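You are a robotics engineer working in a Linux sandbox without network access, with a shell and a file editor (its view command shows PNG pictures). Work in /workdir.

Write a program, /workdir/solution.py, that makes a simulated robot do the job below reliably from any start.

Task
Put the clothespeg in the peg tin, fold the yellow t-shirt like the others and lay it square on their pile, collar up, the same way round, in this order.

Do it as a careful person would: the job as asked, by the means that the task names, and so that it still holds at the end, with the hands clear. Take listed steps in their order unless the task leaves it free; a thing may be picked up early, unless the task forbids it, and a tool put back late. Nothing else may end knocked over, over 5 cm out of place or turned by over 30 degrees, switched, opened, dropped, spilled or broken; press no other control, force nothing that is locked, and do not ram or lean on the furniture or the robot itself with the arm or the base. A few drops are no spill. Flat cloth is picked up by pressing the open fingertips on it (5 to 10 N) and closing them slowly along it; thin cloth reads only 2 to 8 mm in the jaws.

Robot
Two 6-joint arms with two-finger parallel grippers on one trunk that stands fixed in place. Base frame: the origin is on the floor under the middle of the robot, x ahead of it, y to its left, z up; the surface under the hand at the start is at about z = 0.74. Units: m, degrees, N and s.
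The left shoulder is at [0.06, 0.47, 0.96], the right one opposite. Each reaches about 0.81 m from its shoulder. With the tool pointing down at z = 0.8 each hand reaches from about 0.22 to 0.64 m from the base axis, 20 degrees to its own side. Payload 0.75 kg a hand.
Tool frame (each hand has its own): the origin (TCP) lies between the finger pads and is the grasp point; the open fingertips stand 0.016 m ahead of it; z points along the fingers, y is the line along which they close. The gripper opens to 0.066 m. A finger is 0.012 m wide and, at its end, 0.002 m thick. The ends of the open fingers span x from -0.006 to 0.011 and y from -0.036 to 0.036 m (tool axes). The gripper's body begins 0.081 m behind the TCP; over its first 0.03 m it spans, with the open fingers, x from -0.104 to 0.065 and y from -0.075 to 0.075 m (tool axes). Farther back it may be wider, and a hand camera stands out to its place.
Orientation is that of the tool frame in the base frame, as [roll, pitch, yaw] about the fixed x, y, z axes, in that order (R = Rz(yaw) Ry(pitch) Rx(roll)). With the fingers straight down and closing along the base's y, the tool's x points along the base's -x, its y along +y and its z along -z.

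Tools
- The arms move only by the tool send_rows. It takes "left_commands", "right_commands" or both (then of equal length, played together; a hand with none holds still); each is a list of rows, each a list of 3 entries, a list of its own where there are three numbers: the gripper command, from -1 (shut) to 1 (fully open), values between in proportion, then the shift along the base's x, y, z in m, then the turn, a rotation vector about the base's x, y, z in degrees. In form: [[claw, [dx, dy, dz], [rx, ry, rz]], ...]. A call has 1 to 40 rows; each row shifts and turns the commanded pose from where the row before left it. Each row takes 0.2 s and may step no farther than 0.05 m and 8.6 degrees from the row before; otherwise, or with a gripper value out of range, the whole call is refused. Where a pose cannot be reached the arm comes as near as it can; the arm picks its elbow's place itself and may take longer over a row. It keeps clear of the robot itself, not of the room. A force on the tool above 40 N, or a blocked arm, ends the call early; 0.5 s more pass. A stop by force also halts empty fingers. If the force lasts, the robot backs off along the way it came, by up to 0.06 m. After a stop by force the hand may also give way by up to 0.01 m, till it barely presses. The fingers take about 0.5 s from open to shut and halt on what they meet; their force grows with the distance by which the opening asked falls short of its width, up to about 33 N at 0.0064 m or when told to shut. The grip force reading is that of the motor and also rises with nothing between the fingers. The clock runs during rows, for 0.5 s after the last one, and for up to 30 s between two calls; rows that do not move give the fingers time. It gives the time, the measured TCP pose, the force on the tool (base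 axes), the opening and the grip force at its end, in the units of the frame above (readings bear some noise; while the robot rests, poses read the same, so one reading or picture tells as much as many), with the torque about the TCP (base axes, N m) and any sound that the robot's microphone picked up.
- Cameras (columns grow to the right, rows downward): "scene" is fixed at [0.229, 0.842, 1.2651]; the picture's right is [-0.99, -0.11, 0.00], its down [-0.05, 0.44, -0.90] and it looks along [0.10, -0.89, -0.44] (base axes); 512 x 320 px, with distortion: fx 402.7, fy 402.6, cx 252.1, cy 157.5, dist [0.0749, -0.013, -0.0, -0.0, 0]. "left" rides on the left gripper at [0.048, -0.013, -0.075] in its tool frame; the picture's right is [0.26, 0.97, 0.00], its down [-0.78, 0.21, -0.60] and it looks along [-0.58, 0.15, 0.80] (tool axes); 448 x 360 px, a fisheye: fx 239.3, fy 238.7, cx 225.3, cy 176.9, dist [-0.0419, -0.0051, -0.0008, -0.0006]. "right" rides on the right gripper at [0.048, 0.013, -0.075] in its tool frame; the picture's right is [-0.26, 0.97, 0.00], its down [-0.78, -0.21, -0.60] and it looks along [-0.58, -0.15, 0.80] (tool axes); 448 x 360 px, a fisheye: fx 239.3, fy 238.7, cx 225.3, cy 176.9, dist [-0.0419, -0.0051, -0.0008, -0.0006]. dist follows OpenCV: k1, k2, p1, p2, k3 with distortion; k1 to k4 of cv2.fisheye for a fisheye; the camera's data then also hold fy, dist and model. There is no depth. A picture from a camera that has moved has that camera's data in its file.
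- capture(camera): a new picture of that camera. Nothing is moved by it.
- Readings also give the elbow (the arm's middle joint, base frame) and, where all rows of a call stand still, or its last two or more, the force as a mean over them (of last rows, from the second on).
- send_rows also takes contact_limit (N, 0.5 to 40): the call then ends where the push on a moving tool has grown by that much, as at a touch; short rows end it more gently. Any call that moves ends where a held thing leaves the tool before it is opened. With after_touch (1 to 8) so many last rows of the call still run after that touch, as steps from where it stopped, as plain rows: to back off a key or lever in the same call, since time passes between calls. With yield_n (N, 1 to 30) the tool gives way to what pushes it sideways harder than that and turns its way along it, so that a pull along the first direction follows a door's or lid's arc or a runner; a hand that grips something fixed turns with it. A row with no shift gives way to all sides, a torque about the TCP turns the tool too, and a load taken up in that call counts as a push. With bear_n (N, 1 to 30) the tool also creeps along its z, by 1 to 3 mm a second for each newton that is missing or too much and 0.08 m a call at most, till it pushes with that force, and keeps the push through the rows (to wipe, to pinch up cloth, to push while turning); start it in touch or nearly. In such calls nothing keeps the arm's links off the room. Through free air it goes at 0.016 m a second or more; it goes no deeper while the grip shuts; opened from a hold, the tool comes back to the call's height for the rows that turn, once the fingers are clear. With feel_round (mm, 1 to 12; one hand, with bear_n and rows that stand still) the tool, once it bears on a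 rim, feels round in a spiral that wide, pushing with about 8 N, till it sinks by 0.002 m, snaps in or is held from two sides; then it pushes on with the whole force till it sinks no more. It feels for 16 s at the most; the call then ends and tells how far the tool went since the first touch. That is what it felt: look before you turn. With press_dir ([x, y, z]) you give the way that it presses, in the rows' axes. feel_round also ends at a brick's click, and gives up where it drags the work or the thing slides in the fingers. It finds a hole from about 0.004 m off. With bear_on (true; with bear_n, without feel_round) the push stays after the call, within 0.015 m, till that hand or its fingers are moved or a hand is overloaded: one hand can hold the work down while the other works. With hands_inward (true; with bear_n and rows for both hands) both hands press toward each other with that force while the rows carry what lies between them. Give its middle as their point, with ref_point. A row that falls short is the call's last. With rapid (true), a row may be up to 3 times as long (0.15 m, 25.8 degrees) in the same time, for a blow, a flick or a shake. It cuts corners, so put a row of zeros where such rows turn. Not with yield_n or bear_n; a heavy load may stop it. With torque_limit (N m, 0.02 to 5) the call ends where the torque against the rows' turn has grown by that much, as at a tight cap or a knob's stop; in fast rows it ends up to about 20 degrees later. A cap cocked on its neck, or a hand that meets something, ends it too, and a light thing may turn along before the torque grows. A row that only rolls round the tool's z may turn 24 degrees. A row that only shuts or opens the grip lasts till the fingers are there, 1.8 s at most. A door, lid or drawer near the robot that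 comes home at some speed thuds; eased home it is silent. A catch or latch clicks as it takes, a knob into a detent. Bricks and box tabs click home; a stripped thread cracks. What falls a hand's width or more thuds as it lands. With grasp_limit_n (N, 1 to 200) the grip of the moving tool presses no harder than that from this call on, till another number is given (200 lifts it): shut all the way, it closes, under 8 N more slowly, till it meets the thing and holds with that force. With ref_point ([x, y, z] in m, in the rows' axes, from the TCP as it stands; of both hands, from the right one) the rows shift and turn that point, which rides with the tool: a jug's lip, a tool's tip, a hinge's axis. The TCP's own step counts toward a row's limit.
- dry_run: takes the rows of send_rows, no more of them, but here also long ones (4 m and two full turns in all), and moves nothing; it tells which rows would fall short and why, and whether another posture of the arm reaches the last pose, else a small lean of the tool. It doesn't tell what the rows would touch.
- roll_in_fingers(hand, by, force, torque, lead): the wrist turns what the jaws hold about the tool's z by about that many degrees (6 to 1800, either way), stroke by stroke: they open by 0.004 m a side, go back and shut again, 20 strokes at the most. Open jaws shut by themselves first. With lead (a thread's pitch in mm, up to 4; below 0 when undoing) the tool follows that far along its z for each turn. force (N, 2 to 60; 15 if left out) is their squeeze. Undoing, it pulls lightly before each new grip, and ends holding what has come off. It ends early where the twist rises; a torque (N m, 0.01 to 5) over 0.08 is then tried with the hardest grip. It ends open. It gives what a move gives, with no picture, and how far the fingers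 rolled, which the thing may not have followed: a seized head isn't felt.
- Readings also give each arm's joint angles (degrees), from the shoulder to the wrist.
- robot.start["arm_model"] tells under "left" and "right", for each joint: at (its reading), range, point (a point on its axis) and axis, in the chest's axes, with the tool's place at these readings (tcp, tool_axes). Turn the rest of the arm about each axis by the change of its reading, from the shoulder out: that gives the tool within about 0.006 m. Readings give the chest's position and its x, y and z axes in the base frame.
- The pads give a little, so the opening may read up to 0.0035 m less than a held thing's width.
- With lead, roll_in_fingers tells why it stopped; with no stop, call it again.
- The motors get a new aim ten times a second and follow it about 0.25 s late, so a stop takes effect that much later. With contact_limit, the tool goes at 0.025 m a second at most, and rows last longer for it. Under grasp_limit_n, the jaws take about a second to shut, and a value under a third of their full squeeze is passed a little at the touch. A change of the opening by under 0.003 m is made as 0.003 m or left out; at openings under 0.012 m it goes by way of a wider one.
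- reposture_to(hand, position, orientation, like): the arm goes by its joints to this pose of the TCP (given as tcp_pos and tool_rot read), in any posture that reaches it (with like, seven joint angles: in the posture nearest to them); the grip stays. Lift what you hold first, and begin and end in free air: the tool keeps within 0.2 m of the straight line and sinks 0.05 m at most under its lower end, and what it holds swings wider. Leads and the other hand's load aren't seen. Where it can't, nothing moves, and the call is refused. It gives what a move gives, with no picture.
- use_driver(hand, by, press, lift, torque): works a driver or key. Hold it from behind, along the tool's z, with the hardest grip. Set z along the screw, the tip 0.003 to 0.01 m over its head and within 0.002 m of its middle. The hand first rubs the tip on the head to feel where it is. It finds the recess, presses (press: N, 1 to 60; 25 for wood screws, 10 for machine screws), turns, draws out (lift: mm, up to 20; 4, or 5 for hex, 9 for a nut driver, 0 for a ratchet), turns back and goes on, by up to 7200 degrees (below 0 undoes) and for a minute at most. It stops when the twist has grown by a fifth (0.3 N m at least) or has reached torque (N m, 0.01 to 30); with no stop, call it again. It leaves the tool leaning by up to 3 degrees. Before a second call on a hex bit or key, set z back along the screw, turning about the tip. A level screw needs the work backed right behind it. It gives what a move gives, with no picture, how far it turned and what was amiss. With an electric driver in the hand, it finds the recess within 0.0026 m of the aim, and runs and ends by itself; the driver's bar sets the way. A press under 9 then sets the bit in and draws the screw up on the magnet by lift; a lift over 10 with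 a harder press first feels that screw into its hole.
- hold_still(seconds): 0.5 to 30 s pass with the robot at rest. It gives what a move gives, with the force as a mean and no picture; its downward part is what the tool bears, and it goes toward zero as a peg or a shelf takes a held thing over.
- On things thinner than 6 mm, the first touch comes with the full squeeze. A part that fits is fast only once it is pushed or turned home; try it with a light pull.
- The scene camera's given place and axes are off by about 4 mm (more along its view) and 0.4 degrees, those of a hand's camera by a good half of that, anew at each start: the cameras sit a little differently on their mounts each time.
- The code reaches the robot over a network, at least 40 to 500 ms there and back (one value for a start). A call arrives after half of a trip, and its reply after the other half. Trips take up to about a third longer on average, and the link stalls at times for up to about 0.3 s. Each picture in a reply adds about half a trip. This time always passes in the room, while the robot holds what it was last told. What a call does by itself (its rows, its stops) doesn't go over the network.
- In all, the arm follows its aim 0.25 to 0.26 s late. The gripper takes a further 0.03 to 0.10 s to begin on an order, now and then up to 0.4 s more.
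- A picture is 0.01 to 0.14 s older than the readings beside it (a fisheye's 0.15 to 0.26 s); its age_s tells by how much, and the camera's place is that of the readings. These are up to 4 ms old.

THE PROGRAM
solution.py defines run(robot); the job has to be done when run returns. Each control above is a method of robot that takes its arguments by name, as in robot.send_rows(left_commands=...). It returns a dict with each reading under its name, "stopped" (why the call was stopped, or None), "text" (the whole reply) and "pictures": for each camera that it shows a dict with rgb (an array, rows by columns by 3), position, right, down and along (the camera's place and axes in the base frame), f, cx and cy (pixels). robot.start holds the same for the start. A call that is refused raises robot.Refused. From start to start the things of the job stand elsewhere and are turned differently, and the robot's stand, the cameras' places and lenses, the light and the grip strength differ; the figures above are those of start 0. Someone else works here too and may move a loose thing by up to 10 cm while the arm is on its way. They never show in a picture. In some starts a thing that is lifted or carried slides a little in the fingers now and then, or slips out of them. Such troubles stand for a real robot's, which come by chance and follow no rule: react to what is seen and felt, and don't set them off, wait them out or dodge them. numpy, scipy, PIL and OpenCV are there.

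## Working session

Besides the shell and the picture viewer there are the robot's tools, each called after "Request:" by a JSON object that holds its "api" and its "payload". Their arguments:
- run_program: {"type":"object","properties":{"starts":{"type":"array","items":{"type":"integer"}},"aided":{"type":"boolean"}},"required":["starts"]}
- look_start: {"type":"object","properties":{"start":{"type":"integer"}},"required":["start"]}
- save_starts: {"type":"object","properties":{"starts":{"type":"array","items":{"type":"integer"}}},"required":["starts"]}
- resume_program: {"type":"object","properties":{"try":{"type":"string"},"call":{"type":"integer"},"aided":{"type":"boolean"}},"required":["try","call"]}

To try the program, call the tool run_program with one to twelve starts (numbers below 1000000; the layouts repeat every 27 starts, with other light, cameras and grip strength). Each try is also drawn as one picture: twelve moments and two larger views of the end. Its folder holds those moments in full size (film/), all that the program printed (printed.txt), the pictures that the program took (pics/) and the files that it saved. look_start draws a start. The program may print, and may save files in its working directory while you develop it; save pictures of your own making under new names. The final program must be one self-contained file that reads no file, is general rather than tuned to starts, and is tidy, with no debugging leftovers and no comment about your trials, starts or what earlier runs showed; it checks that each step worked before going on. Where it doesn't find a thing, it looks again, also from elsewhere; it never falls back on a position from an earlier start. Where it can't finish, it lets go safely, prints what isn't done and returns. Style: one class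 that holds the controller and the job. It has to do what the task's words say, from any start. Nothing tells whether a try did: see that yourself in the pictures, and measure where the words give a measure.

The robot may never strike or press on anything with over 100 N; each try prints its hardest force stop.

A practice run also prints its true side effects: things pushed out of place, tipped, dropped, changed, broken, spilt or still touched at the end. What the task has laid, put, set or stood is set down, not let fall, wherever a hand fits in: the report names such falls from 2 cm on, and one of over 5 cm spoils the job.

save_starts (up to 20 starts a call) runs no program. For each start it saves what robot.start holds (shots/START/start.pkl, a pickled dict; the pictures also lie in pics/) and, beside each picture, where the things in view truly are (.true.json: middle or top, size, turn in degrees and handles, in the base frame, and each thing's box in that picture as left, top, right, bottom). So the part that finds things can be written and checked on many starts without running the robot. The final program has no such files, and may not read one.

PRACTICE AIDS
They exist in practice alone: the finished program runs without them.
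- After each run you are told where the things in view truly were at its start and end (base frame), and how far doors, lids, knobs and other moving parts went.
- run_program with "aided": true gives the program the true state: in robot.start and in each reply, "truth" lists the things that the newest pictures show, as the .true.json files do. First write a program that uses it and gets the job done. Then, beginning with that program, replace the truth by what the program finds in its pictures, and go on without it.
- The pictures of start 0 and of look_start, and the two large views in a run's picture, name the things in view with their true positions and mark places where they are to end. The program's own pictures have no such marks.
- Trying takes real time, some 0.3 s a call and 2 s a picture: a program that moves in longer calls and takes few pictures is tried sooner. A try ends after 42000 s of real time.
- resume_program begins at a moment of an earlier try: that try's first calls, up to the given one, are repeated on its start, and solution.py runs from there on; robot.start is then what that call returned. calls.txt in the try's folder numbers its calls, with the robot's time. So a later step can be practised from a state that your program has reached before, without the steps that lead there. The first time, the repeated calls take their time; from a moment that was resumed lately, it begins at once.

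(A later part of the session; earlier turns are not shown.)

```bash
cd /workdir; cat dev/part1.py
```

```text
"""Puts the clothespeg in its tin, then folds the yellow t-shirt onto the pile of the others.

The shirt is opened out and laid face up, folded in half, and draped on the pile so that both of its sides turn
under. That takes both hands, so the tray and the pile are shifted for the while and put back at the end.
"""
from itertools import combinations, product
from types import SimpleNamespace

import cv2
import numpy as np
from scipy import ndimage
from scipy.optimize import least_squares
from scipy.spatial.transform import Rotation

TABLE, RIM, PILE_TOP = 0.74, 0.78, 0.782
MIDDLE = 0.1
OPEN, SHUT = 1.0, -1.0
SIDE = {"left": 1, "right": -1}
OTHER = {"left": "right", "right": "left"}

UPPER_ARM, FOREARM, HAND, ELBOW_BEND = 0.3058, 0.3, 0.1997, np.radians(11.27)
FINGERTIP, REACH = 0.016, 0.594
DOWN = np.diag([-1.0, 1.0, -1.0])
FLANGE = np.array([[0, 0, 1.0], [0, 1, 0], [-1, 0, 0]])
PALM_BALLS = [[0, y, -0.096, 0.023] for y in np.linspace(-0.06, 0.06, 6)] + [
    [0, 0, -0.13, 0.033], [0, 0, -0.165, 0.033], [-0.05, 0, -0.115, 0.022], [-0.082, 0, -0.118, 0.03],
    [0.05, 0, -0.08, 0.022]]
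HAND_BALLS = np.array([[0, 0, -0.015, 0.02], [0, 0, -0.055, 0.03]] + PALM_BALLS)

CELL = 0.004
MAP_X, MAP_Y = np.meshgrid(np.arange(0.12, 1.0, CELL), np.arange(-0.8, 0.8, CELL), indexing="ij")
MAP = np.stack([MAP_X, MAP_Y], -1)

# One half of each outline, as (along, across). A shirt's collar points along; the flat shirt's origin is on its hem.
SHIRT, FOLDED, TRAY, TIN = (np.concatenate([half, np.array(half)[::-1] * [1, -1]]) for half in (
    [[0.407, 0], [0.42, 0.06], [0.379, 0.14], [0.305, 0.25], [0.225, 0.2], [0.24, 0.153], [0, 0.146]],
    [[0.096, 0], [0.106, 0.052], [0.095, 0.062], [0.085, 0.088], [-0.095, 0.083], [-0.106, 0.07]],
    [[0.135, 0.1], [0.12, 0.115], [-0.12, 0.115], [-0.135, 0.1]],
    [[0.08, 0.042], [-0.08, 0.042]]))
SHIRT_LENGTH, APPLE, APPLE_AREA = 0.42, 0.277, 0.0031
SHOULDER, HALF_FOLD, SIDE_FOLD = np.array([0.386, 0.127]), 0.2, 0.085


# ---------------------------------------------------------------- geometry

def wrap(angle, period=360):
    return (angle + period / 2) % period - period / 2


def hinge(x):
    return np.maximum(x, 0)


def length(v):
    return np.linalg.norm(v, axis=-1)


def unit(v):
    return np.asarray(v, float) / (length(v) + 1e-12)


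def bearing(v):
    return np.degrees(np.arctan2(v[1], v[0]))


def toward(angle):
    return np.stack([np.cos(np.radians(angle)), np.sin(np.radians(angle))], -1)


def at(xy, z):
    xy = np.asarray(xy, float)[..., :2]
    return np.concatenate([xy, np.full(xy.shape[:-1] + (1,), z)], -1)


def placed(points, frame):
    """Points given in a frame (x, y, angle), in the base frame."""
    points, frame = np.asarray(points), np.asarray(frame)
    return frame[..., :2] + points[..., :1] * toward(frame[..., 2]) + points[..., 1:] * toward(frame[..., 2] + 90)


def local(points, frame):
    """Points of the base frame in a frame (x, y, angle)."""
    frame = np.asarray(frame)
    offset, u = points - frame[..., :2], toward(frame[..., 2])
    return np.stack([offset[..., 0] * u[..., 0] + offset[..., 1] * u[..., 1],
                     offset[..., 1] * u[..., 0] - offset[..., 0] * u[..., 1]], -1)


def about(axis, radians):
    c, s, i, j = np.cos(radians), np.sin(radians), (axis + 1) % 3, (axis + 2) % 3
    R = np.eye(3)
    R[i, i], R[i, j], R[j, i], R[j, j] = c, -s, s, c
    return R


def leaning(lean, azimuth):
    """The rotation that swings a downward tool's tip toward the azimuth."""
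    turn = about(2, np.radians(azimuth))
    return turn @ about(1, -np.radians(lean)) @ turn.T


def tool(yaw=0, lean=0, azimuth=None):
    """A downward tool whose camera looks toward yaw; its jaws close across that."""
    return leaning(lean, yaw if azimuth is None else azimuth) @ about(2, np.radians(yaw)) @ DOWN


def jaws(opening):
    return opening / 0.033 - 1


def block(frame, outline, top):
    """A thing that stands in the way, as a box around its outline."""
    return SimpleNamespace(frame=np.array(frame), half=np.max(outline, 0), top=top)


def distance_to(box, points):
    beside = length(hinge(abs(local(points[..., :2], box.frame)) - box.half))
    return np.hypot(beside, hinge(points[..., 2] - box.top))


STAND = block([-0.1, 0, 0], [[0.3, 0.6]], 0.83)


# ---------------------------------------------------------------- the arms

def shoulder(hand):
    return np.array([0.06, 0.47 * SIDE[hand], 0.96])


def heading(hand, p):
    return bearing(np.asarray(p)[:2] - shoulder(hand)[:2])


def radius(hand, p):
    return length(np.asarray(p)[..., :2] - shoulder(hand)[:2])


def easy_yaw(hand, p, yaw):
    """Of yaw and its opposite, the one that needs the lesser roll of the wrist."""
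    return heading(hand, p) + wrap(yaw - heading(hand, p), 180)


def elbow(hand, q):
    return shoulder(hand) + (about(2, -SIDE[hand] * q[0]) @ about(1, q[1] + ELBOW_BEND))[:, 2] * UPPER_ARM


def forward(hand, q):
    s = SIDE[hand]
    fore = about(2, -s * q[0]) @ about(1, q[1] + q[2] - np.pi / 2)
    wrist = fore @ about(0, -s * q[3]) @ about(1, q[4]) @ about(0, -s * q[5])
    return elbow(hand, q) + fore[:, 0] * FOREARM + wrist[:, 0] * HAND, wrist @ FLANGE


def inverse(hand, p, R):
    s = SIDE[hand]
    w = p - R[:, 2] * HAND - shoulder(hand)
    d = np.sqrt(w @ w)
    waist = np.arctan2(w[1], w[0])
    rise = np.arccos(min(1, (UPPER_ARM**2 + d * d - FOREARM**2) / (2 * UPPER_ARM * d)))
    inner = np.arccos(max(-1, (UPPER_ARM**2 + FOREARM**2 - d * d) / (2 * UPPER_ARM * FOREARM)))
    q1 = np.arctan2(np.hypot(w[0], w[1]), w[2]) - rise - ELBOW_BEND
    q2 = np.pi - inner + ELBOW_BEND
    M = (about(2, waist) @ about(1, q1 + q2 - np.pi / 2)).T @ R @ FLANGE.T
    return np.array([-s * waist, q1, q2, -s * np.arctan2(M[1, 0], -M[2, 0]),
                     np.arctan2(np.hypot(M[1, 0], M[2, 0]), M[0, 0]), -s * np.arctan2(M[0, 1], M[0, 2])])


def strain(hand, p, R):
    """Above zero where the pose lies beyond the arm's reach or the wrist's bend."""
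    q = np.degrees(inverse(hand, p, R))
    return max(length(p - R[:, 2] * HAND - shoulder(hand)) - REACH, (q[4] - 120) * 0.003, (q[1] - 67) * 0.0015)


def within_reach(hand, p, R):
    """The pose, leaned outward by as little as reach asks, and drawn in if that is not enough."""
    if strain(hand, p, R) <= 0:
        return p, R
    azimuth, offset = heading(hand, p), p - shoulder(hand)
    present = np.degrees(np.arctan2(R[:2, 2] @ toward(azimuth), -R[2, 2]))
    low, high = 0, max(0, np.degrees(np.arctan2(np.hypot(*offset[:2]), -offset[2])) - 26 - present)
    for _ in range(9):
        middle = (low + high) / 2
        low, high = (low, middle) if strain(hand, p, leaning(middle, azimuth) @ R) <= 0 else (middle, high)
    R = leaning(high, azimuth) @ R
    for _ in range(40):
        excess = strain(hand, p, R)
        if excess <= 1e-4:
            break
        p = p - at(toward(azimuth), 0) * excess
    return p, R


def stance(tips, yaws, things, give, lean=0, seed=None):
    """Tool poses for given fingertips that are in reach and keep clear of each other and of the things.

    Each tool twists away from its yaw, and leans along and across it, by as little as it must; give weighs these.
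    """
    def poses(x):
        turns = {hand: leaning(across, yaws[hand] + 90) @ tool(yaws[hand] + twist, lean + along, yaws[hand])
                 for hand, (twist, along, across) in zip(tips, x.reshape(-1, 3))}
        return {hand: dict(p=tips[hand] - R[:, 2] * FINGERTIP, R=R) for hand, R in turns.items()}

    def faults(x):
        found, hulls = [], []
        for hand, pose in poses(x).items():
            p, R = pose["p"], pose["R"]
            q, wrist = inverse(hand, p, R), p - R[:, 2] * HAND
            balls = np.r_[np.c_[HAND_BALLS[:, :3] @ R.T + p, HAND_BALLS[:, 3]],
                          np.c_[np.linspace(wrist, elbow(hand, q), 8), np.full(8, 0.033)]]
            q, body = np.degrees(q), balls[2:]
            found += [length(wrist - shoulder(hand)) - REACH + 0.003, (q[1] - 66) * 0.0015, (q[4] - 118) * 0.002,
                      (22 - q[4]) * 0.001, (abs(q[3]) - 100) * 0.0003, (abs(q[5]) - 168) * 0.001,
                      TABLE + 0.012 - min(body[:, 2] - body[:, 3])]
            found += [0.014 - min(distance_to(box, body) - body[:, 3]) for box in (STAND, *things)]
            hulls.append(balls)
        if len(hulls) == 2:
            a, b = hulls
            found.append(0.018 - np.min(length(a[:, None, :3] - b[:, :3]) - a[:, None, 3] - b[:, 3]))
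        return hinge(np.array(found))

    weights = np.tile(give, len(tips))
    x = np.zeros(len(weights)) if seed is None else seed
    if faults(0 * x).any():
        for softness in (0.01, 0.003, 0.001):
            x = least_squares(lambda y: np.r_[(y - 100) / weights, faults(y - 100) / softness], x + 100,
                              x_scale=10, diff_step=2e-3, max_nfev=12, ftol=1e-3).x - 100
    else:
        x = 0 * x
    return SimpleNamespace(poses=poses(x), turns=x, effort=length(x / weights), fault=faults(x).max())


# ---------------------------------------------------------------- pictures

def picture(data):
    u, _, v = np.linalg.svd(np.array([data["right"], data["down"], data["along"]], float).T)
    return SimpleNamespace(
        rgb=np.asarray(data["rgb"]), position=np.array(data["position"], float), R=u @ v, colours=None,
        focal=np.array([data["f"], data.get("fy", data["f"])]), centre=np.array([data["cx"], data["cy"]]),
        dist=np.array(data.get("dist", np.zeros(5)), float), fisheye=data.get("model") == "fisheye")


def project(pic, points):
    c = (points - pic.position) @ pic.R
    r = np.hypot(c[..., 0], c[..., 1]) + 1e-12
    t = np.arctan2(r, c[..., 2]) if pic.fisheye else r / np.maximum(c[..., 2], 1e-3)
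    terms = pic.dist[:4] if pic.fisheye else pic.dist[[0, 1, 4]]
    bent = t * np.polyval(np.r_[terms[::-1], 1], np.minimum(t * t, 2.2))
    return c[..., :2] * (bent / r)[..., None] * pic.focal + pic.centre


def rectify(pic, image, z):
    """The image as seen from straight above, for what lies at height z."""
    uv = project(pic, at(MAP, z)).astype(np.float32)
    return cv2.remap(np.asarray(image, np.float32), uv[..., 0], uv[..., 1], cv2.INTER_LINEAR)


def tints(pic):
    """Each pixel's warmth, greenness and brightness against the table's; that is the bluest wide thing in view."""
    rgb = cv2.GaussianBlur(pic.rgb.astype(np.float32), (0, 0), 0.7) + 3
    warm, green = np.log(rgb[..., 0] / rgb[..., 2]), np.log(rgb[..., 1] / np.sqrt(rgb[..., 0] * rgb[..., 2]))
    light = rgb.max(2)
    lit = light > 0.4 * np.percentile(light, 80)
    table = lit & (warm < np.percentile(warm[lit], 8) + 0.13)
    return warm - np.median(warm[table]), green - np.median(green[table]), light / np.median(light[table])


def table_grain(pic):
    """The table top's mottling on the map, and where it is seen."""
    sight = at(MAP, TABLE) - pic.position
    sight /= length(sight)[..., None]
    warm, green, light = (cv2.GaussianBlur(tint, (0, 0), 1) for tint in tints(pic))
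    table = (warm < 0.14) & (abs(green) < 0.1) & (light > 0.55)
    seen = rectify(pic, ndimage.binary_erosion(table, iterations=3), TABLE) > 0.99
    seen = (seen & (sight @ pic.R[:, 2] > 0.45) & (sight[..., 2] < -0.33)).astype(np.float32)
    grey = np.log(cv2.GaussianBlur(pic.rgb.astype(np.float32), (0, 0), 0.8) @ np.float32([0.45, 0.4, 0.15]) + 5)
    grey = rectify(pic, grey, TABLE) * seen
    fine, coarse = (cv2.GaussianBlur(grey, (0, 0), s) / (cv2.GaussianBlur(seen, (0, 0), s) + 1e-4) for s in (0.9, 3))
    grain = (fine - coarse) * seen
    spread = 1.48 * np.median(abs(grain[seen > 0])) + 1e-6 if seen.any() else 1
    return np.clip(grain / spread, -2.5, 2.5).astype(np.float32), seen


def match_grain(first, second, search, half=14, stride=12):
    """Pairs of map points at which two pictures show the same patch of the table."""
    (a, seen_a), (b, seen_b) = first, second
    size, pad = 2 * half + 1, half + search
    usable = (cv2.blur(seen_a, (size, size)) > 0.6) & (cv2.blur(seen_b, (size, size)) > 0.4)
    a, b, pairs = np.pad(a, half), np.pad(b, pad), []
    for i, j in np.argwhere(usable[::stride, ::stride]) * stride:
        score = cv2.matchTemplate(b[i:i + 2 * pad + 1, j:j + 2 * pad + 1], a[i:i + size, j:j + size], cv2.TM_CCORR)
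        _, best, _, (v, u) = cv2.minMaxLoc(score)
        if not (0 < u < 2 * search and 0 < v < 2 * search) or best < 0.2 * size**2:
            continue
        before, after = score[[u - 1, u], [v, v - 1]], score[[u + 1, u], [v, v + 1]]
        shift = np.array([u, v]) - search + 0.5 * (before - after) / (before + after - 2 * best - 1e-6)
        score[max(0, u - 3):u + 4, max(0, v - 3):v + 4] = 0
        if score.max() < 0.72 * best:
            pairs.append([MAP[i, j], MAP[i, j] + shift * CELL])
    return np.reshape(pairs, (-1, 2, 2))


def colours(pic):
    """Sort a picture's pixels by their tints, which glare washes out; the robot's own dark parts are not clear."""
    warm, green, light = tints(pic)
    glare = hinge(cv2.GaussianBlur(pic.rgb[..., 0].astype(np.float32), (0, 0), 0.7) - 225) / 30
    core = (warm > 0.78 - 0.28 * glare) & (green > np.maximum(0.125 - 0.02 * glare, 0.11 * warm)) & (light > 0.3)
    yellow = ndimage.binary_dilation(core, iterations=3) & (warm > 0.66 - 0.2 * glare) & (green > 0.07)
    dark = (light < 0.62) & (abs(warm - 0.35) < 0.25) & (abs(green) < 0.1) | (light < 0.2)
    dark = ndimage.binary_dilation(ndimage.binary_opening(dark, iterations=2), iterations=3)
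    return {"yellow": yellow, "clear": ~dark, "red": (warm > 0.6) & (green < 0.13 * glare - 0.22),
            "green": (green > 0.13) & (abs(warm - 0.35) < 0.3) & (light > 0.3) & ~yellow,
            "table": (warm < 0.19) & (abs(green) < 0.1) & (light > 0.3),
            "pale": (warm > 0.28) & (warm < 1.2) & (abs(green - 0.02) < 0.13) & (light > 0.6) | yellow}


def survey(pics, colour, z):
    """The share of the views that see a colour at each place of the map; near and steep views count most."""
    votes, weights = 0, 1e-9
    for pic in pics:
        pic.colours = pic.colours or colours(pic)
        sight = at(MAP, z) - pic.position
        distance = length(sight)
        clear, found = np.moveaxis(rectify(pic, np.dstack([pic.colours["clear"], pic.colours[colour]]), z), -1, 0)
        weight = (clear > 0.99) * (sight @ pic.R[:, 2] > 0.3 * distance) * sight[..., 2]**6 / distance**8
        votes, weights = votes + weight * found, weights + weight
    return votes / weights


# ---------------------------------------------------------------- shapes on the map

def largest(mask, around=None):
    """The largest patch of a mask, or the one that is largest around a place, with its holes filled."""
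    labels, _ = ndimage.label(ndimage.binary_opening(mask))
    counted = labels.ravel() if around is None else labels[length(MAP - around) < 0.08]
    return ndimage.binary_fill_holes(labels == 1 + np.argmax(np.bincount(counted, minlength=2)[1:]))


def area(mask):
    return mask.sum() * CELL**2


def overlap(a, b):
    return (a & b).sum() / max(1, (a | b).sum())


def painted(polygon):
    image = np.zeros(MAP_X.shape, np.uint8)
    cv2.fillPoly(image, [np.round((polygon - MAP[0, 0])[:, ::-1] / CELL * 16).astype(np.int32)], 1, shift=4)
    return image > 0


def border(mask):
    contours, _ = cv2.findContours(mask.astype(np.uint8), cv2.RETR_EXTERNAL, cv2.CHAIN_APPROX_NONE)
    columns, rows = max(contours, key=len)[:, 0].T
    return MAP[rows, columns]


def convex(points):
    return cv2.convexHull(points.astype(np.float32))[:, 0].astype(float)


def hull_of(mask):
    return painted(convex(border(mask))) if mask.any() else mask


def dense(polygon, step=0.006):
    return np.concatenate([np.linspace(a, b, int(length(b - a) / step + 0.5), endpoint=False)
                           for a, b in zip(polygon, np.roll(polygon, -1, 0))])


def depth_in(mask):
    """The distance from a mask's edge, above zero inside it."""
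    return (ndimage.distance_transform_edt(mask) - ndimage.distance_transform_edt(~mask) - mask + 0.5) * CELL


def lookup(field, points, order=1):
    return ndimage.map_coordinates(field, np.moveaxis((points - MAP[0, 0]) / CELL, -1, 0), order=order, mode="nearest")


def settle(misses, start, scales=(0.02, 0.005)):
    """Adjust frames (x, y, angle, ...) until most of the misses vanish; give them and their cost."""
    x, size = np.array(start, float), np.resize([0.01, 0.01, 3], len(start))
    for scale in scales:
        result = least_squares(lambda y: misses(x + (y - 10) * size), np.full(len(x), 10.0), loss="cauchy",
                               f_scale=scale, diff_step=0.01, max_nfev=15)
        x = x + (result.x - 10) * size
    return x, result.cost


def fit_outline(mask, points, middle, angles):
    """The frame at which an outline's points lie best on a mask's edge, and the share of them that do."""
    depth = depth_in(mask)
    frame, _ = min((settle(lambda x: lookup(depth, placed(points, x)), [*middle, angle]) for angle in angles),
                   key=lambda fit: fit[1])
    return frame, np.mean(abs(lookup(depth, placed(points, frame))) < 0.01)


def find_thing(mask, outline, angles=range(0, 360, 45)):
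    mask = largest(mask)
    if area(mask) < 0.5 * area(painted(outline + 0.5)):
        return None
    frame, share = fit_outline(mask, dense(outline), MAP[mask].mean(0), angles)
    return frame if share > 0.55 else None


def find_peg(pale, ground, likely):
    """The best match for a pale bar of the peg's size with nothing but the ground around it: (score, frame)."""
    cells = np.stack(np.mgrid[-20:21, -20:21], -1) * CELL
    pale, ground, best = pale.astype(np.float32), ground.astype(np.float32), (0, np.zeros(3))
    for angle in range(0, 180, 6):
        beyond = np.max(abs(local(cells, [0, 0, angle])) - [0.055, 0.008], -1)
        bar, ring = (np.float32(part / part.sum()) for part in (beyond < 0, abs(beyond - 0.012) < 0.005))
        score = (cv2.filter2D(pale, -1, bar - ring) * hinge(2 * cv2.filter2D(ground, -1, ring) - 1)) * likely
        if score.max() > best[0]:
            best = (score.max(), np.r_[MAP.reshape(-1, 2)[score.argmax()], angle])
    return best
```

```bash
cd /workdir; cat dev/part2.py; sed -n 1,330p dev/part3.py
```

```text
# ---------------------------------------------------------------- the shirt's lie

SHIRT_DEPTH = depth_in(painted(SHIRT + [0.3, 0]))
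NO_CREASE = np.array([-1.0, 0, 0])


def shirt_depth(points, frame):
    return lookup(SHIRT_DEPTH, local(points, frame) + [0.3, 0])


def mirrored(points, crease):
    """A crease is a frame on the fold line whose first axis points into the cloth."""
    return placed(local(points, crease) * [-1, 1], crease)


def lying_at(points, frame, crease):
    """Where points of the flat shirt lie when it is folded over at a crease."""
    points = local(placed(points, frame), crease)
    return placed(np.stack([abs(points[..., 0]), points[..., 1]], -1), crease)


def folded_depth(points, frame, crease):
    layers = np.maximum(shirt_depth(points, frame), shirt_depth(mirrored(points, crease), frame))
    return np.minimum(layers, local(points, crease)[..., 0])


def read_lie(mask):
    """Explain a silhouette as the shirt lying flat, or folded over once along one of the silhouette's sides."""
    depth, edge, outline = depth_in(mask), border(mask), dense(SHIRT, 0.015)
    edge = edge[::max(1, len(edge) // 100)]
    corners = cv2.approxPolyDP(convex(edge).astype(np.float32)[:, None], 0.015, True)[:, 0].astype(float)
    sides = sorted(zip(corners, np.roll(corners, -1, 0)), key=lambda side: -length(side[1] - side[0]))
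    creases = [np.r_[(a + b) / 2, bearing(b - a) + 90] for a, b in sides[:3] if length(b - a) > 0.2]
    middles, angles = MAP[::5, ::5][mask[::5, ::5]], np.arange(0, 360, 10)[:, None]
    frames = np.concatenate([middles - 0.22 * toward(angles), np.repeat(angles[..., None], len(middles), 1)], -1)

    def misses(frame, crease, every=1):
        return np.concatenate([folded_depth(edge[::every], frame, crease),
                               hinge(-lookup(depth, lying_at(outline[::every], frame, crease)))], -1)

    lies = []
    for crease in [NO_CREASE] + creases:
        cost = np.minimum(abs(misses(frames[:, :, None], crease, 3)), 0.03).mean(-1)
        least = cost.min(1)
        dips = np.flatnonzero((least <= np.roll(least, 1)) & (least <= np.roll(least, -1)))
        for i in sorted(dips, key=least.__getitem__)[:4]:
            x, rest = settle(lambda x: misses(x[:3], x[3:]), np.r_[frames[i, cost[i].argmin()], crease], (0.015, 0.006))
            lies.append(SimpleNamespace(frame=x[:3], crease=x[3:], cost=rest * (0.75 if crease is NO_CREASE else 1)))
    lie = min(lies, key=lambda lie: lie.cost)
    lie.mask, lie.depth, lie.overlap = mask, depth, overlap(mask, folded_depth(MAP, lie.frame, lie.crease) > 0)
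    return lie


def collar_outline():
    top = dense(SHIRT)
    return top[(top[:, 0] > 0.3) & (abs(top[:, 1]) < 0.115)]


def find_shoulders(lie, apple):
    """The frame that suits the collar's outline and a spot just inside the rim of each shoulder, if they show."""
    neck, ahead = lying_at([[SHOULDER[0], 0], [SHIRT_LENGTH, 0]], lie.frame, lie.crease)
    top = collar_outline() - [SHOULDER[0], 0]
    frame, _ = settle(lambda x: lookup(lie.depth, placed(top, x)), [*neck, bearing(ahead - neck)], (0.01, 0.004))
    lines = [placed(np.linspace([0.012, across], [-0.045, across], 30), frame) for across in SHOULDER[1] * np.r_[1, -1]]
    spots = [line[lookup(lie.depth, line) > 0.008][:1] for line in lines]
    fits = np.mean(abs(lookup(lie.depth, placed(top, frame))) < 0.007) > 0.6
    frame[:2] = placed([-SHOULDER[0], 0], frame)
    astray = area(apple & (length(MAP - placed([APPLE, 0], frame)) > 0.06)) > 0.25 * APPLE_AREA
    if fits and all(map(len, spots)) and not astray:
        return SimpleNamespace(frame=frame, spots=np.concatenate(spots))
    return None


def lies_open(mask, frame):
    """Whether the shirt's trunk lies flat, with little cloth anywhere else but in the sleeves."""
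    along, across = np.moveaxis(local(MAP, frame), -1, 0)
    trunk = (abs(along - 0.24) < 0.13) & (abs(across) < 0.125)
    stray = (along > SHIRT_LENGTH + 0.012) | (along < 0.15) & (abs(across) > 0.185)
    return min(mask[trunk & (across * side > 0.05)].mean() for side in (1, -1)) > 0.93 and area(mask & stray) < 0.002


def fit_halved(mask, apple, guess):
    """The frame of the shirt folded in half, square to its fold, and how far along it that fold lies."""
    depth, collar, fold = depth_in(mask), collar_outline(), np.linspace([0, -0.1], [0, 0.1], 120)

    def misses(x):
        outline = placed(np.r_[collar, fold + [x[3], 0]], x[:3])
        return np.r_[lookup(depth, outline), np.repeat(local(apple, x[:3])[1] / 2, 60)]

    x, _ = settle(misses, [*(apple - APPLE * toward(guess)), guess, HALF_FOLD], (0.03, 0.01))
    return x[:3], x[3]


# ---------------------------------------------------------------- pushing the pile

RUN_UP, SKIM, PUSH_LEAN, LOADED_LEAN = 0.035, 0.007, 22, 28
PUSH_WRISTS = (HAND + FINGERTIP) * toward([80, 60])
PUSH_KINDS = list(product((0, 90, 180, 270), (-5, -2.5, 0, 2.5, 5)))
POSE_STEP = np.array([0.02, 0.02, 10])
POSES = np.stack(np.mgrid[14:37, -36:8, :36], -1) * POSE_STEP


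def pose_cells(frames):
    cells = (frames - POSES[0, 0, 0]) / POSE_STEP
    return np.clip(cells[..., 0], 0, 22), np.clip(cells[..., 1], 0, 43), cells[..., 2] % 36


def pose_lookup(field, frames):
    return ndimage.map_coordinates(np.dstack([field, field[..., :1]]), pose_cells(frames), order=1)


def arc(starts, face, bend, travel):
    """The pile's frames, and the fingertips' (x, y, way), as one of its faces is pushed along a circle."""
    behind, aside, follows = (0.114, -0.008 * bend, 0.8) if face % 180 == 0 else (0.09, -0.01 * bend, 1)
    turned, starts = np.degrees(bend * travel)[:, None], starts[..., None, :]
    shifts = (travel * np.sinc(turned[:, 0] / 360))[:, None] * toward(face + turned[:, 0] / 2)
    touches = placed([-behind, aside], np.c_[shifts, turned + face])
    middles = placed([behind, -aside], np.c_[touches, follows * turned + face])
    return (np.concatenate([placed(middles, starts), starts[..., 2:] + follows * turned], -1),
            np.concatenate([placed(touches, starts), starts[..., 2:] + turned + face], -1))


def push_toil(path, travel, room):
    """For each hand, what it costs to push so far along a path; endless from where it lacks reach or room."""
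    ways, toil = toward(path[..., 2]), {}
    tips = path[..., :2] - np.where(travel > 0, 0, RUN_UP)[:, None] * ways
    aside = 0.033 * ways[..., ::-1] * [1, -1]
    free = np.minimum(lookup(room, tips + aside, 0), lookup(room, tips - aside, 0)) > 0.022
    free &= tips[..., 0] > 0.27 + 0.04 * hinge(ways[..., 0])
    for hand, effort in (("left", 1.8), ("right", 1)):
        stretch = np.minimum(*(np.hypot(radius(hand, tips - back * ways), up - 0.21) for back, up in PUSH_WRISTS))
        easy = free & (stretch < REACH - 0.008) & (radius(hand, tips - 0.06 * ways) > 0.28)
        toil[hand] = np.where(np.logical_and.accumulate(easy, -1) & (travel > 0), effort + 2 * travel, np.inf)
    return toil


def push_guide(error, room, table):
    """For each pose of the pile: the risk of passing there, and the toil left, on average, till error is under 1."""
    clearance = np.min([lookup(room, placed(point, POSES)) for point in dense(convex(FOLDED * 1.07), 0.04)], 0)
    risk = (hinge(0.025 - clearance) / 0.012)**2 + hinge(0.06 - clearance) / 0.06
    risk += (hinge(0.115 - lookup(table, POSES[..., :2])) / 0.025)**2
    travel, moves = np.arange(16) * 0.02, []
    for face, bend in PUSH_KINDS:
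        frames, path = arc(POSES, face, bend, travel)
        cells = np.ravel_multi_index(np.rint(pose_cells(frames)).astype(int), risk.shape, mode="wrap")
        toil = np.minimum(*push_toil(path, travel, room).values()) + np.maximum.accumulate(risk.ravel()[cells], -1)
        moves.append((cells.astype(np.uint16), toil.astype(np.float32)))
    rest = np.full(risk.shape, 40.0)
    for _ in range(14):
        best = np.min([(toil + np.float32(rest.ravel())[cells]).min(-1) for cells, toil in moves], 0)
        rest = np.where(error(POSES) < 1, error(POSES) / 2, np.minimum(best, 40))
        rest = ndimage.gaussian_filter(rest, 0.5, mode=("nearest", "nearest", "wrap"))
    return SimpleNamespace(risk=risk, rest=rest, room=room, error=error)


def best_push(frame, guide):
    """The hand, the fingertips' path and the pile's next frame for the push that leaves the least toil."""
    travel, options = np.arange(31) * 0.01, []
    for face, bend in PUSH_KINDS:
        frames, path = arc(frame, face, bend, travel)
        after = np.where(guide.error(frames) < 0.8, guide.error(frames) / 2,
                         pose_lookup(guide.rest, frames) + 2.0 * (travel < 0.035))
        after += np.maximum.accumulate(pose_lookup(guide.risk, frames))
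        for hand, toil in push_toil(path, travel, guide.room).items():
            n = np.argmin(toil + after)
            options.append(SimpleNamespace(toil=(toil + after)[n], hand=hand, path=path[:n + 1], frame=frames[n]))
    return min(options, key=lambda option: option.toil)


# ---------------------------------------------------------------- the job

class Folder:
    """Drives both arms through the job. A step that goes wrong raises RuntimeError and is made good by its caller."""

    def __init__(self, robot):
        self.robot, self.state = robot, robot.start
        self.error = {"left": np.zeros(12), "right": np.zeros(12), "scene": np.zeros(6)}
        self.mount, self.command, self.aim, self.yaw = {}, {}, {}, {}
        self.things, self.homes, self.table, self.edge = {}, {}, None, None
        self.turns, self.openings, self.layings, self.loaded = None, 0, 0, False
        for hand in SIDE:
            p, R = forward(hand, self.joints(hand))
            pic = picture(robot.start["pictures"][hand])
            self.mount[hand] = (R.T @ (pic.position - p), R.T @ pic.R)
            self.aim[hand] = SimpleNamespace(grip=OPEN)
            self.resync(hand)

    @staticmethod
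    def expect(condition, trouble):
        if not condition:
            raise RuntimeError(trouble)

    # ------------------------------------------------------------ moving

    def joints(self, hand):
        return np.radians(np.delete(self.state[hand + "_joint angles"], 2))

    def pose(self, hand):
        """Where the tool truly is."""
        return forward(hand, self.joints(hand) + self.error[hand][:6])

    def tip(self, hand):
        p, R = self.pose(hand)
        return p + R[:, 2] * FINGERTIP

    def width(self, hand):
        return self.state[hand + "_gripper_width"]

    def holds(self, hand):
        return self.aim[hand].grip == SHUT and self.width(hand) > 0.0008

    def resync(self, hand, sag=0):
        """Take the measured pose for the commanded one, but for what the soft arm rests below it."""
        p, R = forward(hand, self.joints(hand))
        self.command[hand] = (p + [0, 0, sag], R)
        self.aim[hand].p, self.aim[hand].R = self.pose(hand)

    def leg_rows(self, hands, leg):
        """Rows for one straight leg, spaced evenly within the limits of a row."""
        shares, step, paths, grips = np.linspace(0, 1, 13), leg.get("step", 0.047), {}, {}
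        for hand in hands:
            aim, goal = self.aim[hand], leg.get(hand, {})
            p, R, grip = np.asarray(goal.get("p", aim.p), float), goal.get("R", aim.R), goal.get("grip", aim.grip)
            roll = [inverse(hand, *within_reach(hand, *pose))[5] for pose in ((aim.p, aim.R), (p, R))]
            spin = -SIDE[hand] * (roll[1] - roll[0]) if abs(roll[1] - roll[0]) > 1.5 else 0
            turn = Rotation.from_matrix(R @ about(2, -spin) @ aim.R.T).as_rotvec()
            paths[hand] = (aim.p, p - aim.p, aim.R, turn, spin)
            grips[hand] = (aim.grip if leg.get("gently") else grip, grip)
            aim.p, aim.R, aim.grip = p, R, grip

        def commanded(hand, share):
            p, shift, R, turn, spin = paths[hand]
            R = Rotation.from_rotvec(turn * share).as_matrix() @ R @ about(2, spin * share)
            return forward(hand, inverse(hand, *within_reach(hand, p + shift * share, R)) - self.error[hand][:6])

        def steps(hand, shares):
            poses = [self.command[hand]] + [commanded(hand, share) for share in shares[1:]]
            turns = Rotation.from_matrix([b[1] @ a[1].T for a, b in zip(poses, poses[1:])]).as_rotvec(degrees=True)
            return np.diff([p for p, _ in poses], axis=0), turns, poses[-1]

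        loads = [np.maximum(length(shifts) / step, length(turns) / 8.2)
                 for shifts, turns, _ in (steps(hand, shares) for hand in hands)]
        effort = np.r_[0, np.cumsum(np.max(loads, 0) + 1e-6)]
        count = max(leg.get("rows", 1), int(np.ceil(effort[-1] - 0.01)))
        moves = {hand: steps(hand, np.interp(np.linspace(0, effort[-1], count + 1), effort, shares)) for hand in hands}
        rows = {hand: [] for hand in hands}
        for i in range(count):
            parts = 1 + int(max(max(length(shifts[i]) / (step + 0.0029), length(turns[i]) / 8.55)
                                for shifts, turns, _ in moves.values()))
            for hand, (shifts, turns, self.command[hand]) in moves.items():
                grip = np.interp(i + 1, [0, count], grips[hand])
                rows[hand] += [[float(grip), (shifts[i] / parts).tolist(), (turns[i] / parts).tolist()]] * parts
        return rows

    def move(self, *legs):
        """Play legs of the form {hand: {p, R, grip}, step, rows, gently}."""
        hands = [hand for hand in SIDE if any(hand in leg for leg in legs)]
        parts = [self.leg_rows(hands, leg) for leg in legs]
        rows = {hand: [row for part in parts for row in part[hand]] for hand in hands}
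        replies, shortfall = "", 0
        for first in range(0, len(rows[hands[0]]), 40):
            self.state = self.robot.send_rows(**{hand + "_commands": rows[hand][first:first + 40] for hand in hands})
            replies += self.state["text"]
            if self.state["stopped"]:
                break
        for hand in hands:
            if self.state["stopped"] or hand + " hand out of reach" in replies:
                shortfall = max(shortfall, length(self.aim[hand].p - self.pose(hand)[0]))
                self.resync(hand, 0.007)
        self.expect(not self.state["stopped"], self.state["stopped"])
        self.expect(shortfall < 0.035, "a pose is out of reach")

    def raised(self, hands, by, **more):
        return {hand: dict(p=self.aim[hand].p + [0, 0, by], **more) for hand in hands}

    @staticmethod
    def parked(*hands):
        return {hand: dict(p=[0.34, 0.42 * SIDE[hand], 1.04], R=tool(-25 * SIDE[hand]), grip=OPEN) for hand in hands}

    def let_go(self, hands, opening=0.035):
        self.move({hand: dict(grip=jaws(opening)) for hand in hands}, self.raised(hands, 0.08))

    def unwind(self):
        """Bring back a wrist that has swung over into its other posture."""
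        for hand in SIDE:
            q = np.degrees(self.joints(hand))
            if q[4] < 0 or abs(q[3]) > 130:
                p, R = self.tip(hand) * [0, 1, 0] / 2 + [0.38, 0.2 * SIDE[hand], 1.05], tool(-25 * SIDE[hand])
                self.state = self.robot.reposture_to(
                    hand=hand, position=p.tolist(), orientation=Rotation.from_matrix(R).as_euler("xyz", True).tolist(),
                    like=np.insert(np.degrees(inverse(hand, p, R)), 2, 0).tolist())
                self.resync(hand)

    def stance(self, tips, yaws, give=(20, 25, 5), **more):
        return stance(tips, yaws, self.things.values(), give, **more)

    def pinch(self, spots, yaws, opening, tries=2):
        """Press the open fingertips on the cloth, close them along it and lift it a little."""
        plan = self.stance({hand: at(spot, TABLE) for hand, spot in spots.items()}, yaws)
        self.expect(plan.fault < 0.006, "the cloth is out of reach")
        self.yaw.update({hand: yaws[hand] + twist for hand, twist in zip(spots, plan.turns[::3])})
        self.turns, empty = None, list(spots)

        def above(height, **more):
            return {hand: dict(plan.poses[hand], p=goal + [0, 0, height], **more) for hand, goal in goals.items()}

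        for deeper in 0.003 * np.arange(tries):
            goals = {hand: plan.poses[hand]["p"] for hand in empty}
            self.move(above(0.11, grip=jaws(opening)), above(0.045))
            for hand, goal in goals.items():
                miss = np.clip(self.pose(hand)[0] - goal - [0, 0, 0.045], -0.015, 0.015)
                press = 0.004 + deeper + 0.018 * hinge(radius(hand, goal) - 0.42)
                goals[hand] = goal - miss - at(0.003 * toward(heading(hand, goal)), press)
            self.move(above(0.008), above(0.003), dict(above(0, grip=SHUT), rows=3, gently=True))
            self.move(above(0.045))
            empty = [hand for hand in spots if not self.holds(hand)]
            if not empty:
                return
        raise RuntimeError("a pinch came up empty")

    def carry(self, *way, turn=0, step=0.047):
        """Take what both hands hold through pairs of fingertip places, turning the hands on the way."""
        legs = []
        for tips in way:
            self.yaw = {hand: self.yaw[hand] + turn / len(way) for hand in SIDE}
            yaws = {hand: heading(hand, tips[hand]) + np.clip(self.yaw[hand] - heading(hand, tips[hand]), -150, 150)
                    for hand in SIDE}
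            plan = self.stance({hand: tips[hand] for hand in SIDE}, yaws, (25, 25, 20), seed=self.turns)
            legs.append(dict(plan.poses, step=step))
            self.turns = plan.turns
        self.move(*legs)
        self.expect(all(map(self.holds, SIDE)), "the shirt slipped")

    def lower(self, *way):
        """Carry down a way, and make up on its last leg for the hands' sag."""
        self.carry(*way[:-1], step=0.035)
        sag = {hand: np.clip(way[-2][hand] - self.tip(hand), -0.015, 0.015) * [0, 0, 1] for hand in SIDE}
        self.carry({hand: way[-1][hand] + sag[hand] for hand in SIDE})

    def hoist(self, goal):
        """Lift what both hands hold and swing it round to a pair of places, never wider than it was picked up."""
        start = {hand: self.tip(hand) + [0, 0, 0.07] for hand in SIDE}
        (first, first_line), (last, last_line) = (((t["left"] + t["right"]) / 2, t["left"] - t["right"])
                                                  for t in (start, goal))
        turn, way = wrap(bearing(last_line) - bearing(first_line)), [start]
        for share in np.linspace(0, 1, 2 + int(abs(turn) / 25))[1:]:
            span = length(first_line[:2]) + share * (length(last_line[:2]) - length(first_line[:2]))
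            line = at(span * toward(bearing(first_line) + share * turn), share * last_line[2])
            way.append({hand: first + share * (last - first) + SIDE[hand] * line / 2 for hand in SIDE})
        self.carry(*way, turn=turn)

    def tauten(self, tips, most):
        """Draw the hands apart from these places till the cloth holds them back; give the span to keep."""
        middle, line = (tips["left"] + tips["right"]) / 2, tips["left"] - tips["right"]
        span = length(line)
        while True:
            reached = length(self.tip("left") - self.tip("right"))
            if span - reached > 0.016 or span > most:
                return reached + 0.013
            span += 0.022
            self.carry({hand: middle + SIDE[hand] * unit(line) * span / 2 for hand in SIDE})

    # ------------------------------------------------------------ seeing

    def place_camera(self, pic, error=None):
        """Set a picture's true viewpoint from its read one and the camera's errors."""
        e = self.error[pic.name] if error is None else error
        slip = Rotation.from_rotvec(e[-3:]).as_matrix()
        if pic.name == "scene":
            pic.position, pic.R = pic.read[0] + e[:3], pic.read[1] @ slip
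        else:
            p, R = forward(pic.name, pic.read + e[:6])
            offset, axes = self.mount[pic.name]
            pic.position, pic.R = p + R @ (offset + e[6:9]), R @ axes @ slip
        return pic

    def adopt(self, name, data):
        pic = picture(data)
        pic.name, pic.read = name, (pic.position, pic.R)
        if name != "scene":
            offset, axes = self.mount[name]
            R = pic.R @ axes.T
            pic.read = inverse(name, pic.position - R @ offset, R)
        return self.place_camera(pic)

    def shoot(self, name):
        return self.adopt(name, self.robot.capture(camera=name)["pictures"][name])

    def tour(self, stops, middle=0):
        """Pictures by both hands from mirrored stops (place, yaw, lean), and one of the scene."""
        pics = []
        for (x, y, z), yaw, lean in stops:
            self.move({hand: dict(p=[x, middle + y * k, z], R=tool(yaw * k, lean), grip=OPEN) for hand, k in SIDE.items()})
            pics += [self.shoot(hand) for hand in SIDE]
        return pics + [self.shoot("scene")]

    def look_round(self, shift=0):
        return self.tour([((0.36, 0.2 + shift, 1.08), -20, -15), ((0.46, 0.3 + shift, 1.02), -110, 10),
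                          ((0.5, 0.36 + shift, 1.1), 10, 10), ((0.42, 0.18 + shift, 1.0), 50, -20),
                          ((0.33, 0.25 + shift, 1.12), -45, 10)])

    def look_down(self):
        return self.tour([((0.37, 0.17, 1.105), -25, 0), ((0.5, 0.19, 1.08), -30, 10)], MIDDLE - 0.03)

    def look_at(self, hand, xy):
        pics = []
        for swing, back in ((-15, 0.05), (15, 0.11)):
            yaw, back = heading(hand, xy) + swing, max(back, radius(hand, xy) + back - 0.56)
            self.move({hand: dict(p=at(xy[:2] - toward(yaw) * back, 1.06), R=tool(yaw), grip=OPEN)})
            pics.append(self.shoot(hand))
        return pics

    def calibrate(self, pics):
        """Find the joints' and cameras' errors that make all pictures agree on the table's mottling."""
        arm = np.r_[np.radians([1.5, 0.7, 0.7, 4, 1.5, 3]), [0.0025] * 3, np.radians([0.2] * 3)]
        spread = np.r_[arm, arm, [0.005] * 3, np.radians([0.4] * 3)]
        parts = {"left": slice(0, 12), "right": slice(12, 24), "scene": slice(24, 30)}
        scaled = np.zeros(30)

        def gaps(x):
            for pic in pics:
                self.place_camera(pic, (x * spread)[parts[pic.name]])
            origins = np.array([pic.position for pic in pics])[owners]
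            lines = np.einsum("nkij,nkj->nki", np.array([pic.R for pic in pics])[owners], sights)
            points = origins + lines * (TABLE - origins[..., 2:]) / lines[..., 2:]
            return (points[:, 0] - points[:, 1])[:, :2]

        for search, tolerances in ((24, (0.03, 0.01, 0.004)), (8, (0.004,)), (4, (0.003,))):
            grains, owners, sights = [table_grain(pic) for pic in pics], [], []
            for i, j in combinations(range(len(pics)), 2):
                for pair in match_grain(grains[j], grains[i], search):
                    owners.append((j, i))
                    sights.append([(at(xy, TABLE) - pics[k].position) @ pics[k].R for xy, k in zip(pair, (j, i))])
            if len(owners) < 30:
                return False
            owners, sights = np.array(owners), np.array(sights)
            for tolerance in np.repeat(tolerances, 2):
                weight = 1 / np.hypot(tolerance, length(gaps(scaled)))[:, None] / np.sqrt(1 + len(owners) / 200)
                scaled = least_squares(lambda x: np.r_[(gaps(x) * weight).ravel(), x], scaled, max_nfev=4).x
            agreeing = np.median(length(gaps(scaled))) < 0.008
        if agreeing:
            self.error = {name: (scaled * spread)[part] for name, part in parts.items()}
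            for hand, aim in self.aim.items():
                aim.p, aim.R = forward(hand, inverse(hand, *self.command[hand]) + self.error[hand][:6])
        return agreeing

    def shirt_in(self, pics, z=TABLE + 0.006):
        """The shirt's silhouette, with the apple printed on it."""
        yellow, red = (survey(pics, colour, z) * (self.table > -0.07) * (MAP_X < 0.84) for colour in ("yellow", "red"))
        return largest(yellow + red * hull_of(largest(yellow > 0.5)) > 0.5)

    def tray_in(self, pics, middle, angles):
        """The tray's frame, from all sides but its left one, which may overhang the table."""
        filled = (survey(pics, "pale", RIM - 0.003) > 0.5) & (self.table > 0.005)
        rim = dense(TRAY)
        frame, share = fit_outline(hull_of(largest(filled, middle)), rim[rim[:, 1] < 0.08], middle, angles)
        return frame if share > 0.5 and length(frame[:2] - middle) < 0.14 else None

    def tin_in(self, pics):
        return find_thing(hull_of(largest((survey(pics, "red", RIM) > 0.5) & (MAP_X < 0.83) & (MAP_Y < 0))), TIN)

    def pile_in(self, pics, angles=range(0, 360, 45)):
        cloth = np.maximum(survey(pics, "green", PILE_TOP - 0.005), survey(pics, "yellow", PILE_TOP + 0.015) * self.loaded)
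        return find_thing((cloth > 0.5) & (self.table > -0.04), FOLDED, angles)

    def peg_in(self, pics):
        """The peg's place and yaw and the level that it lies on: the table, the pile or the tin."""
        tin, pile, beyond, finds = self.things["tin"], self.things["pile"], self.table < 0.008, []
        on_table = (self.table > 0.02) & (MAP_X < 0.82) & (MAP_Y < 0.5) & (distance_to(tin, at(MAP, TABLE)) > 0.01)
        on_pile = distance_to(pile, at(MAP, TABLE)) == 0
        in_tin = (abs(local(MAP, tin.frame)) < tin.half - 0.012).all(-1)
        for colour, level, likely in (("table", TABLE, 1.35 * on_table), ("green", PILE_TOP, on_pile),
                                     ("red", TABLE + 0.012, in_tin)):
            ground = sum(survey(pics, name, level + 0.01) for name in {colour, "table"})
            score, peg = find_peg(survey(pics, "pale", level + 0.01) * ~beyond, np.maximum(ground, beyond), likely)
            finds.append((score, np.r_[peg, level]))
        score, peg = max(finds, key=lambda find: find[0])
        return peg if score > 0.5 else None

    def take_stock(self):
        """Calibrate the arms, and find the table, the tin, the pile and the tray."""
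        pics = [self.adopt(name, data) for name, data in self.robot.start["pictures"].items()]
        for shift in (0, 0.05, -0.02):
            pics = [self.place_camera(pic) for pic in pics[-11:] + self.look_round(shift)]
            if not self.calibrate(pics):
                continue
            self.table = depth_in(hull_of(largest(survey(pics, "table", TABLE) > 0.6)))
            self.edge, heap = MAP_X[(self.table > 0) & (abs(MAP_Y) < 0.2)].min(initial=1), self.shirt_in(pics, RIM)
            found = {"tin": (self.tin_in(pics), TIN, RIM + 0.005), "pile": (self.pile_in(pics), FOLDED, PILE_TOP),
                     "tray": (self.tray_in(pics, MAP[heap].mean(0), range(-60, 90, 30)) if heap.any() else None, TRAY, RIM)}
            if all(frame is not None for frame, _, _ in found.values()):
                self.things = {name: block(*thing) for name, thing in found.items()}
                return pics
        raise RuntimeError("the tin, the pile and the tray with the shirt were not all found")

    # ------------------------------------------------------------ the peg
```

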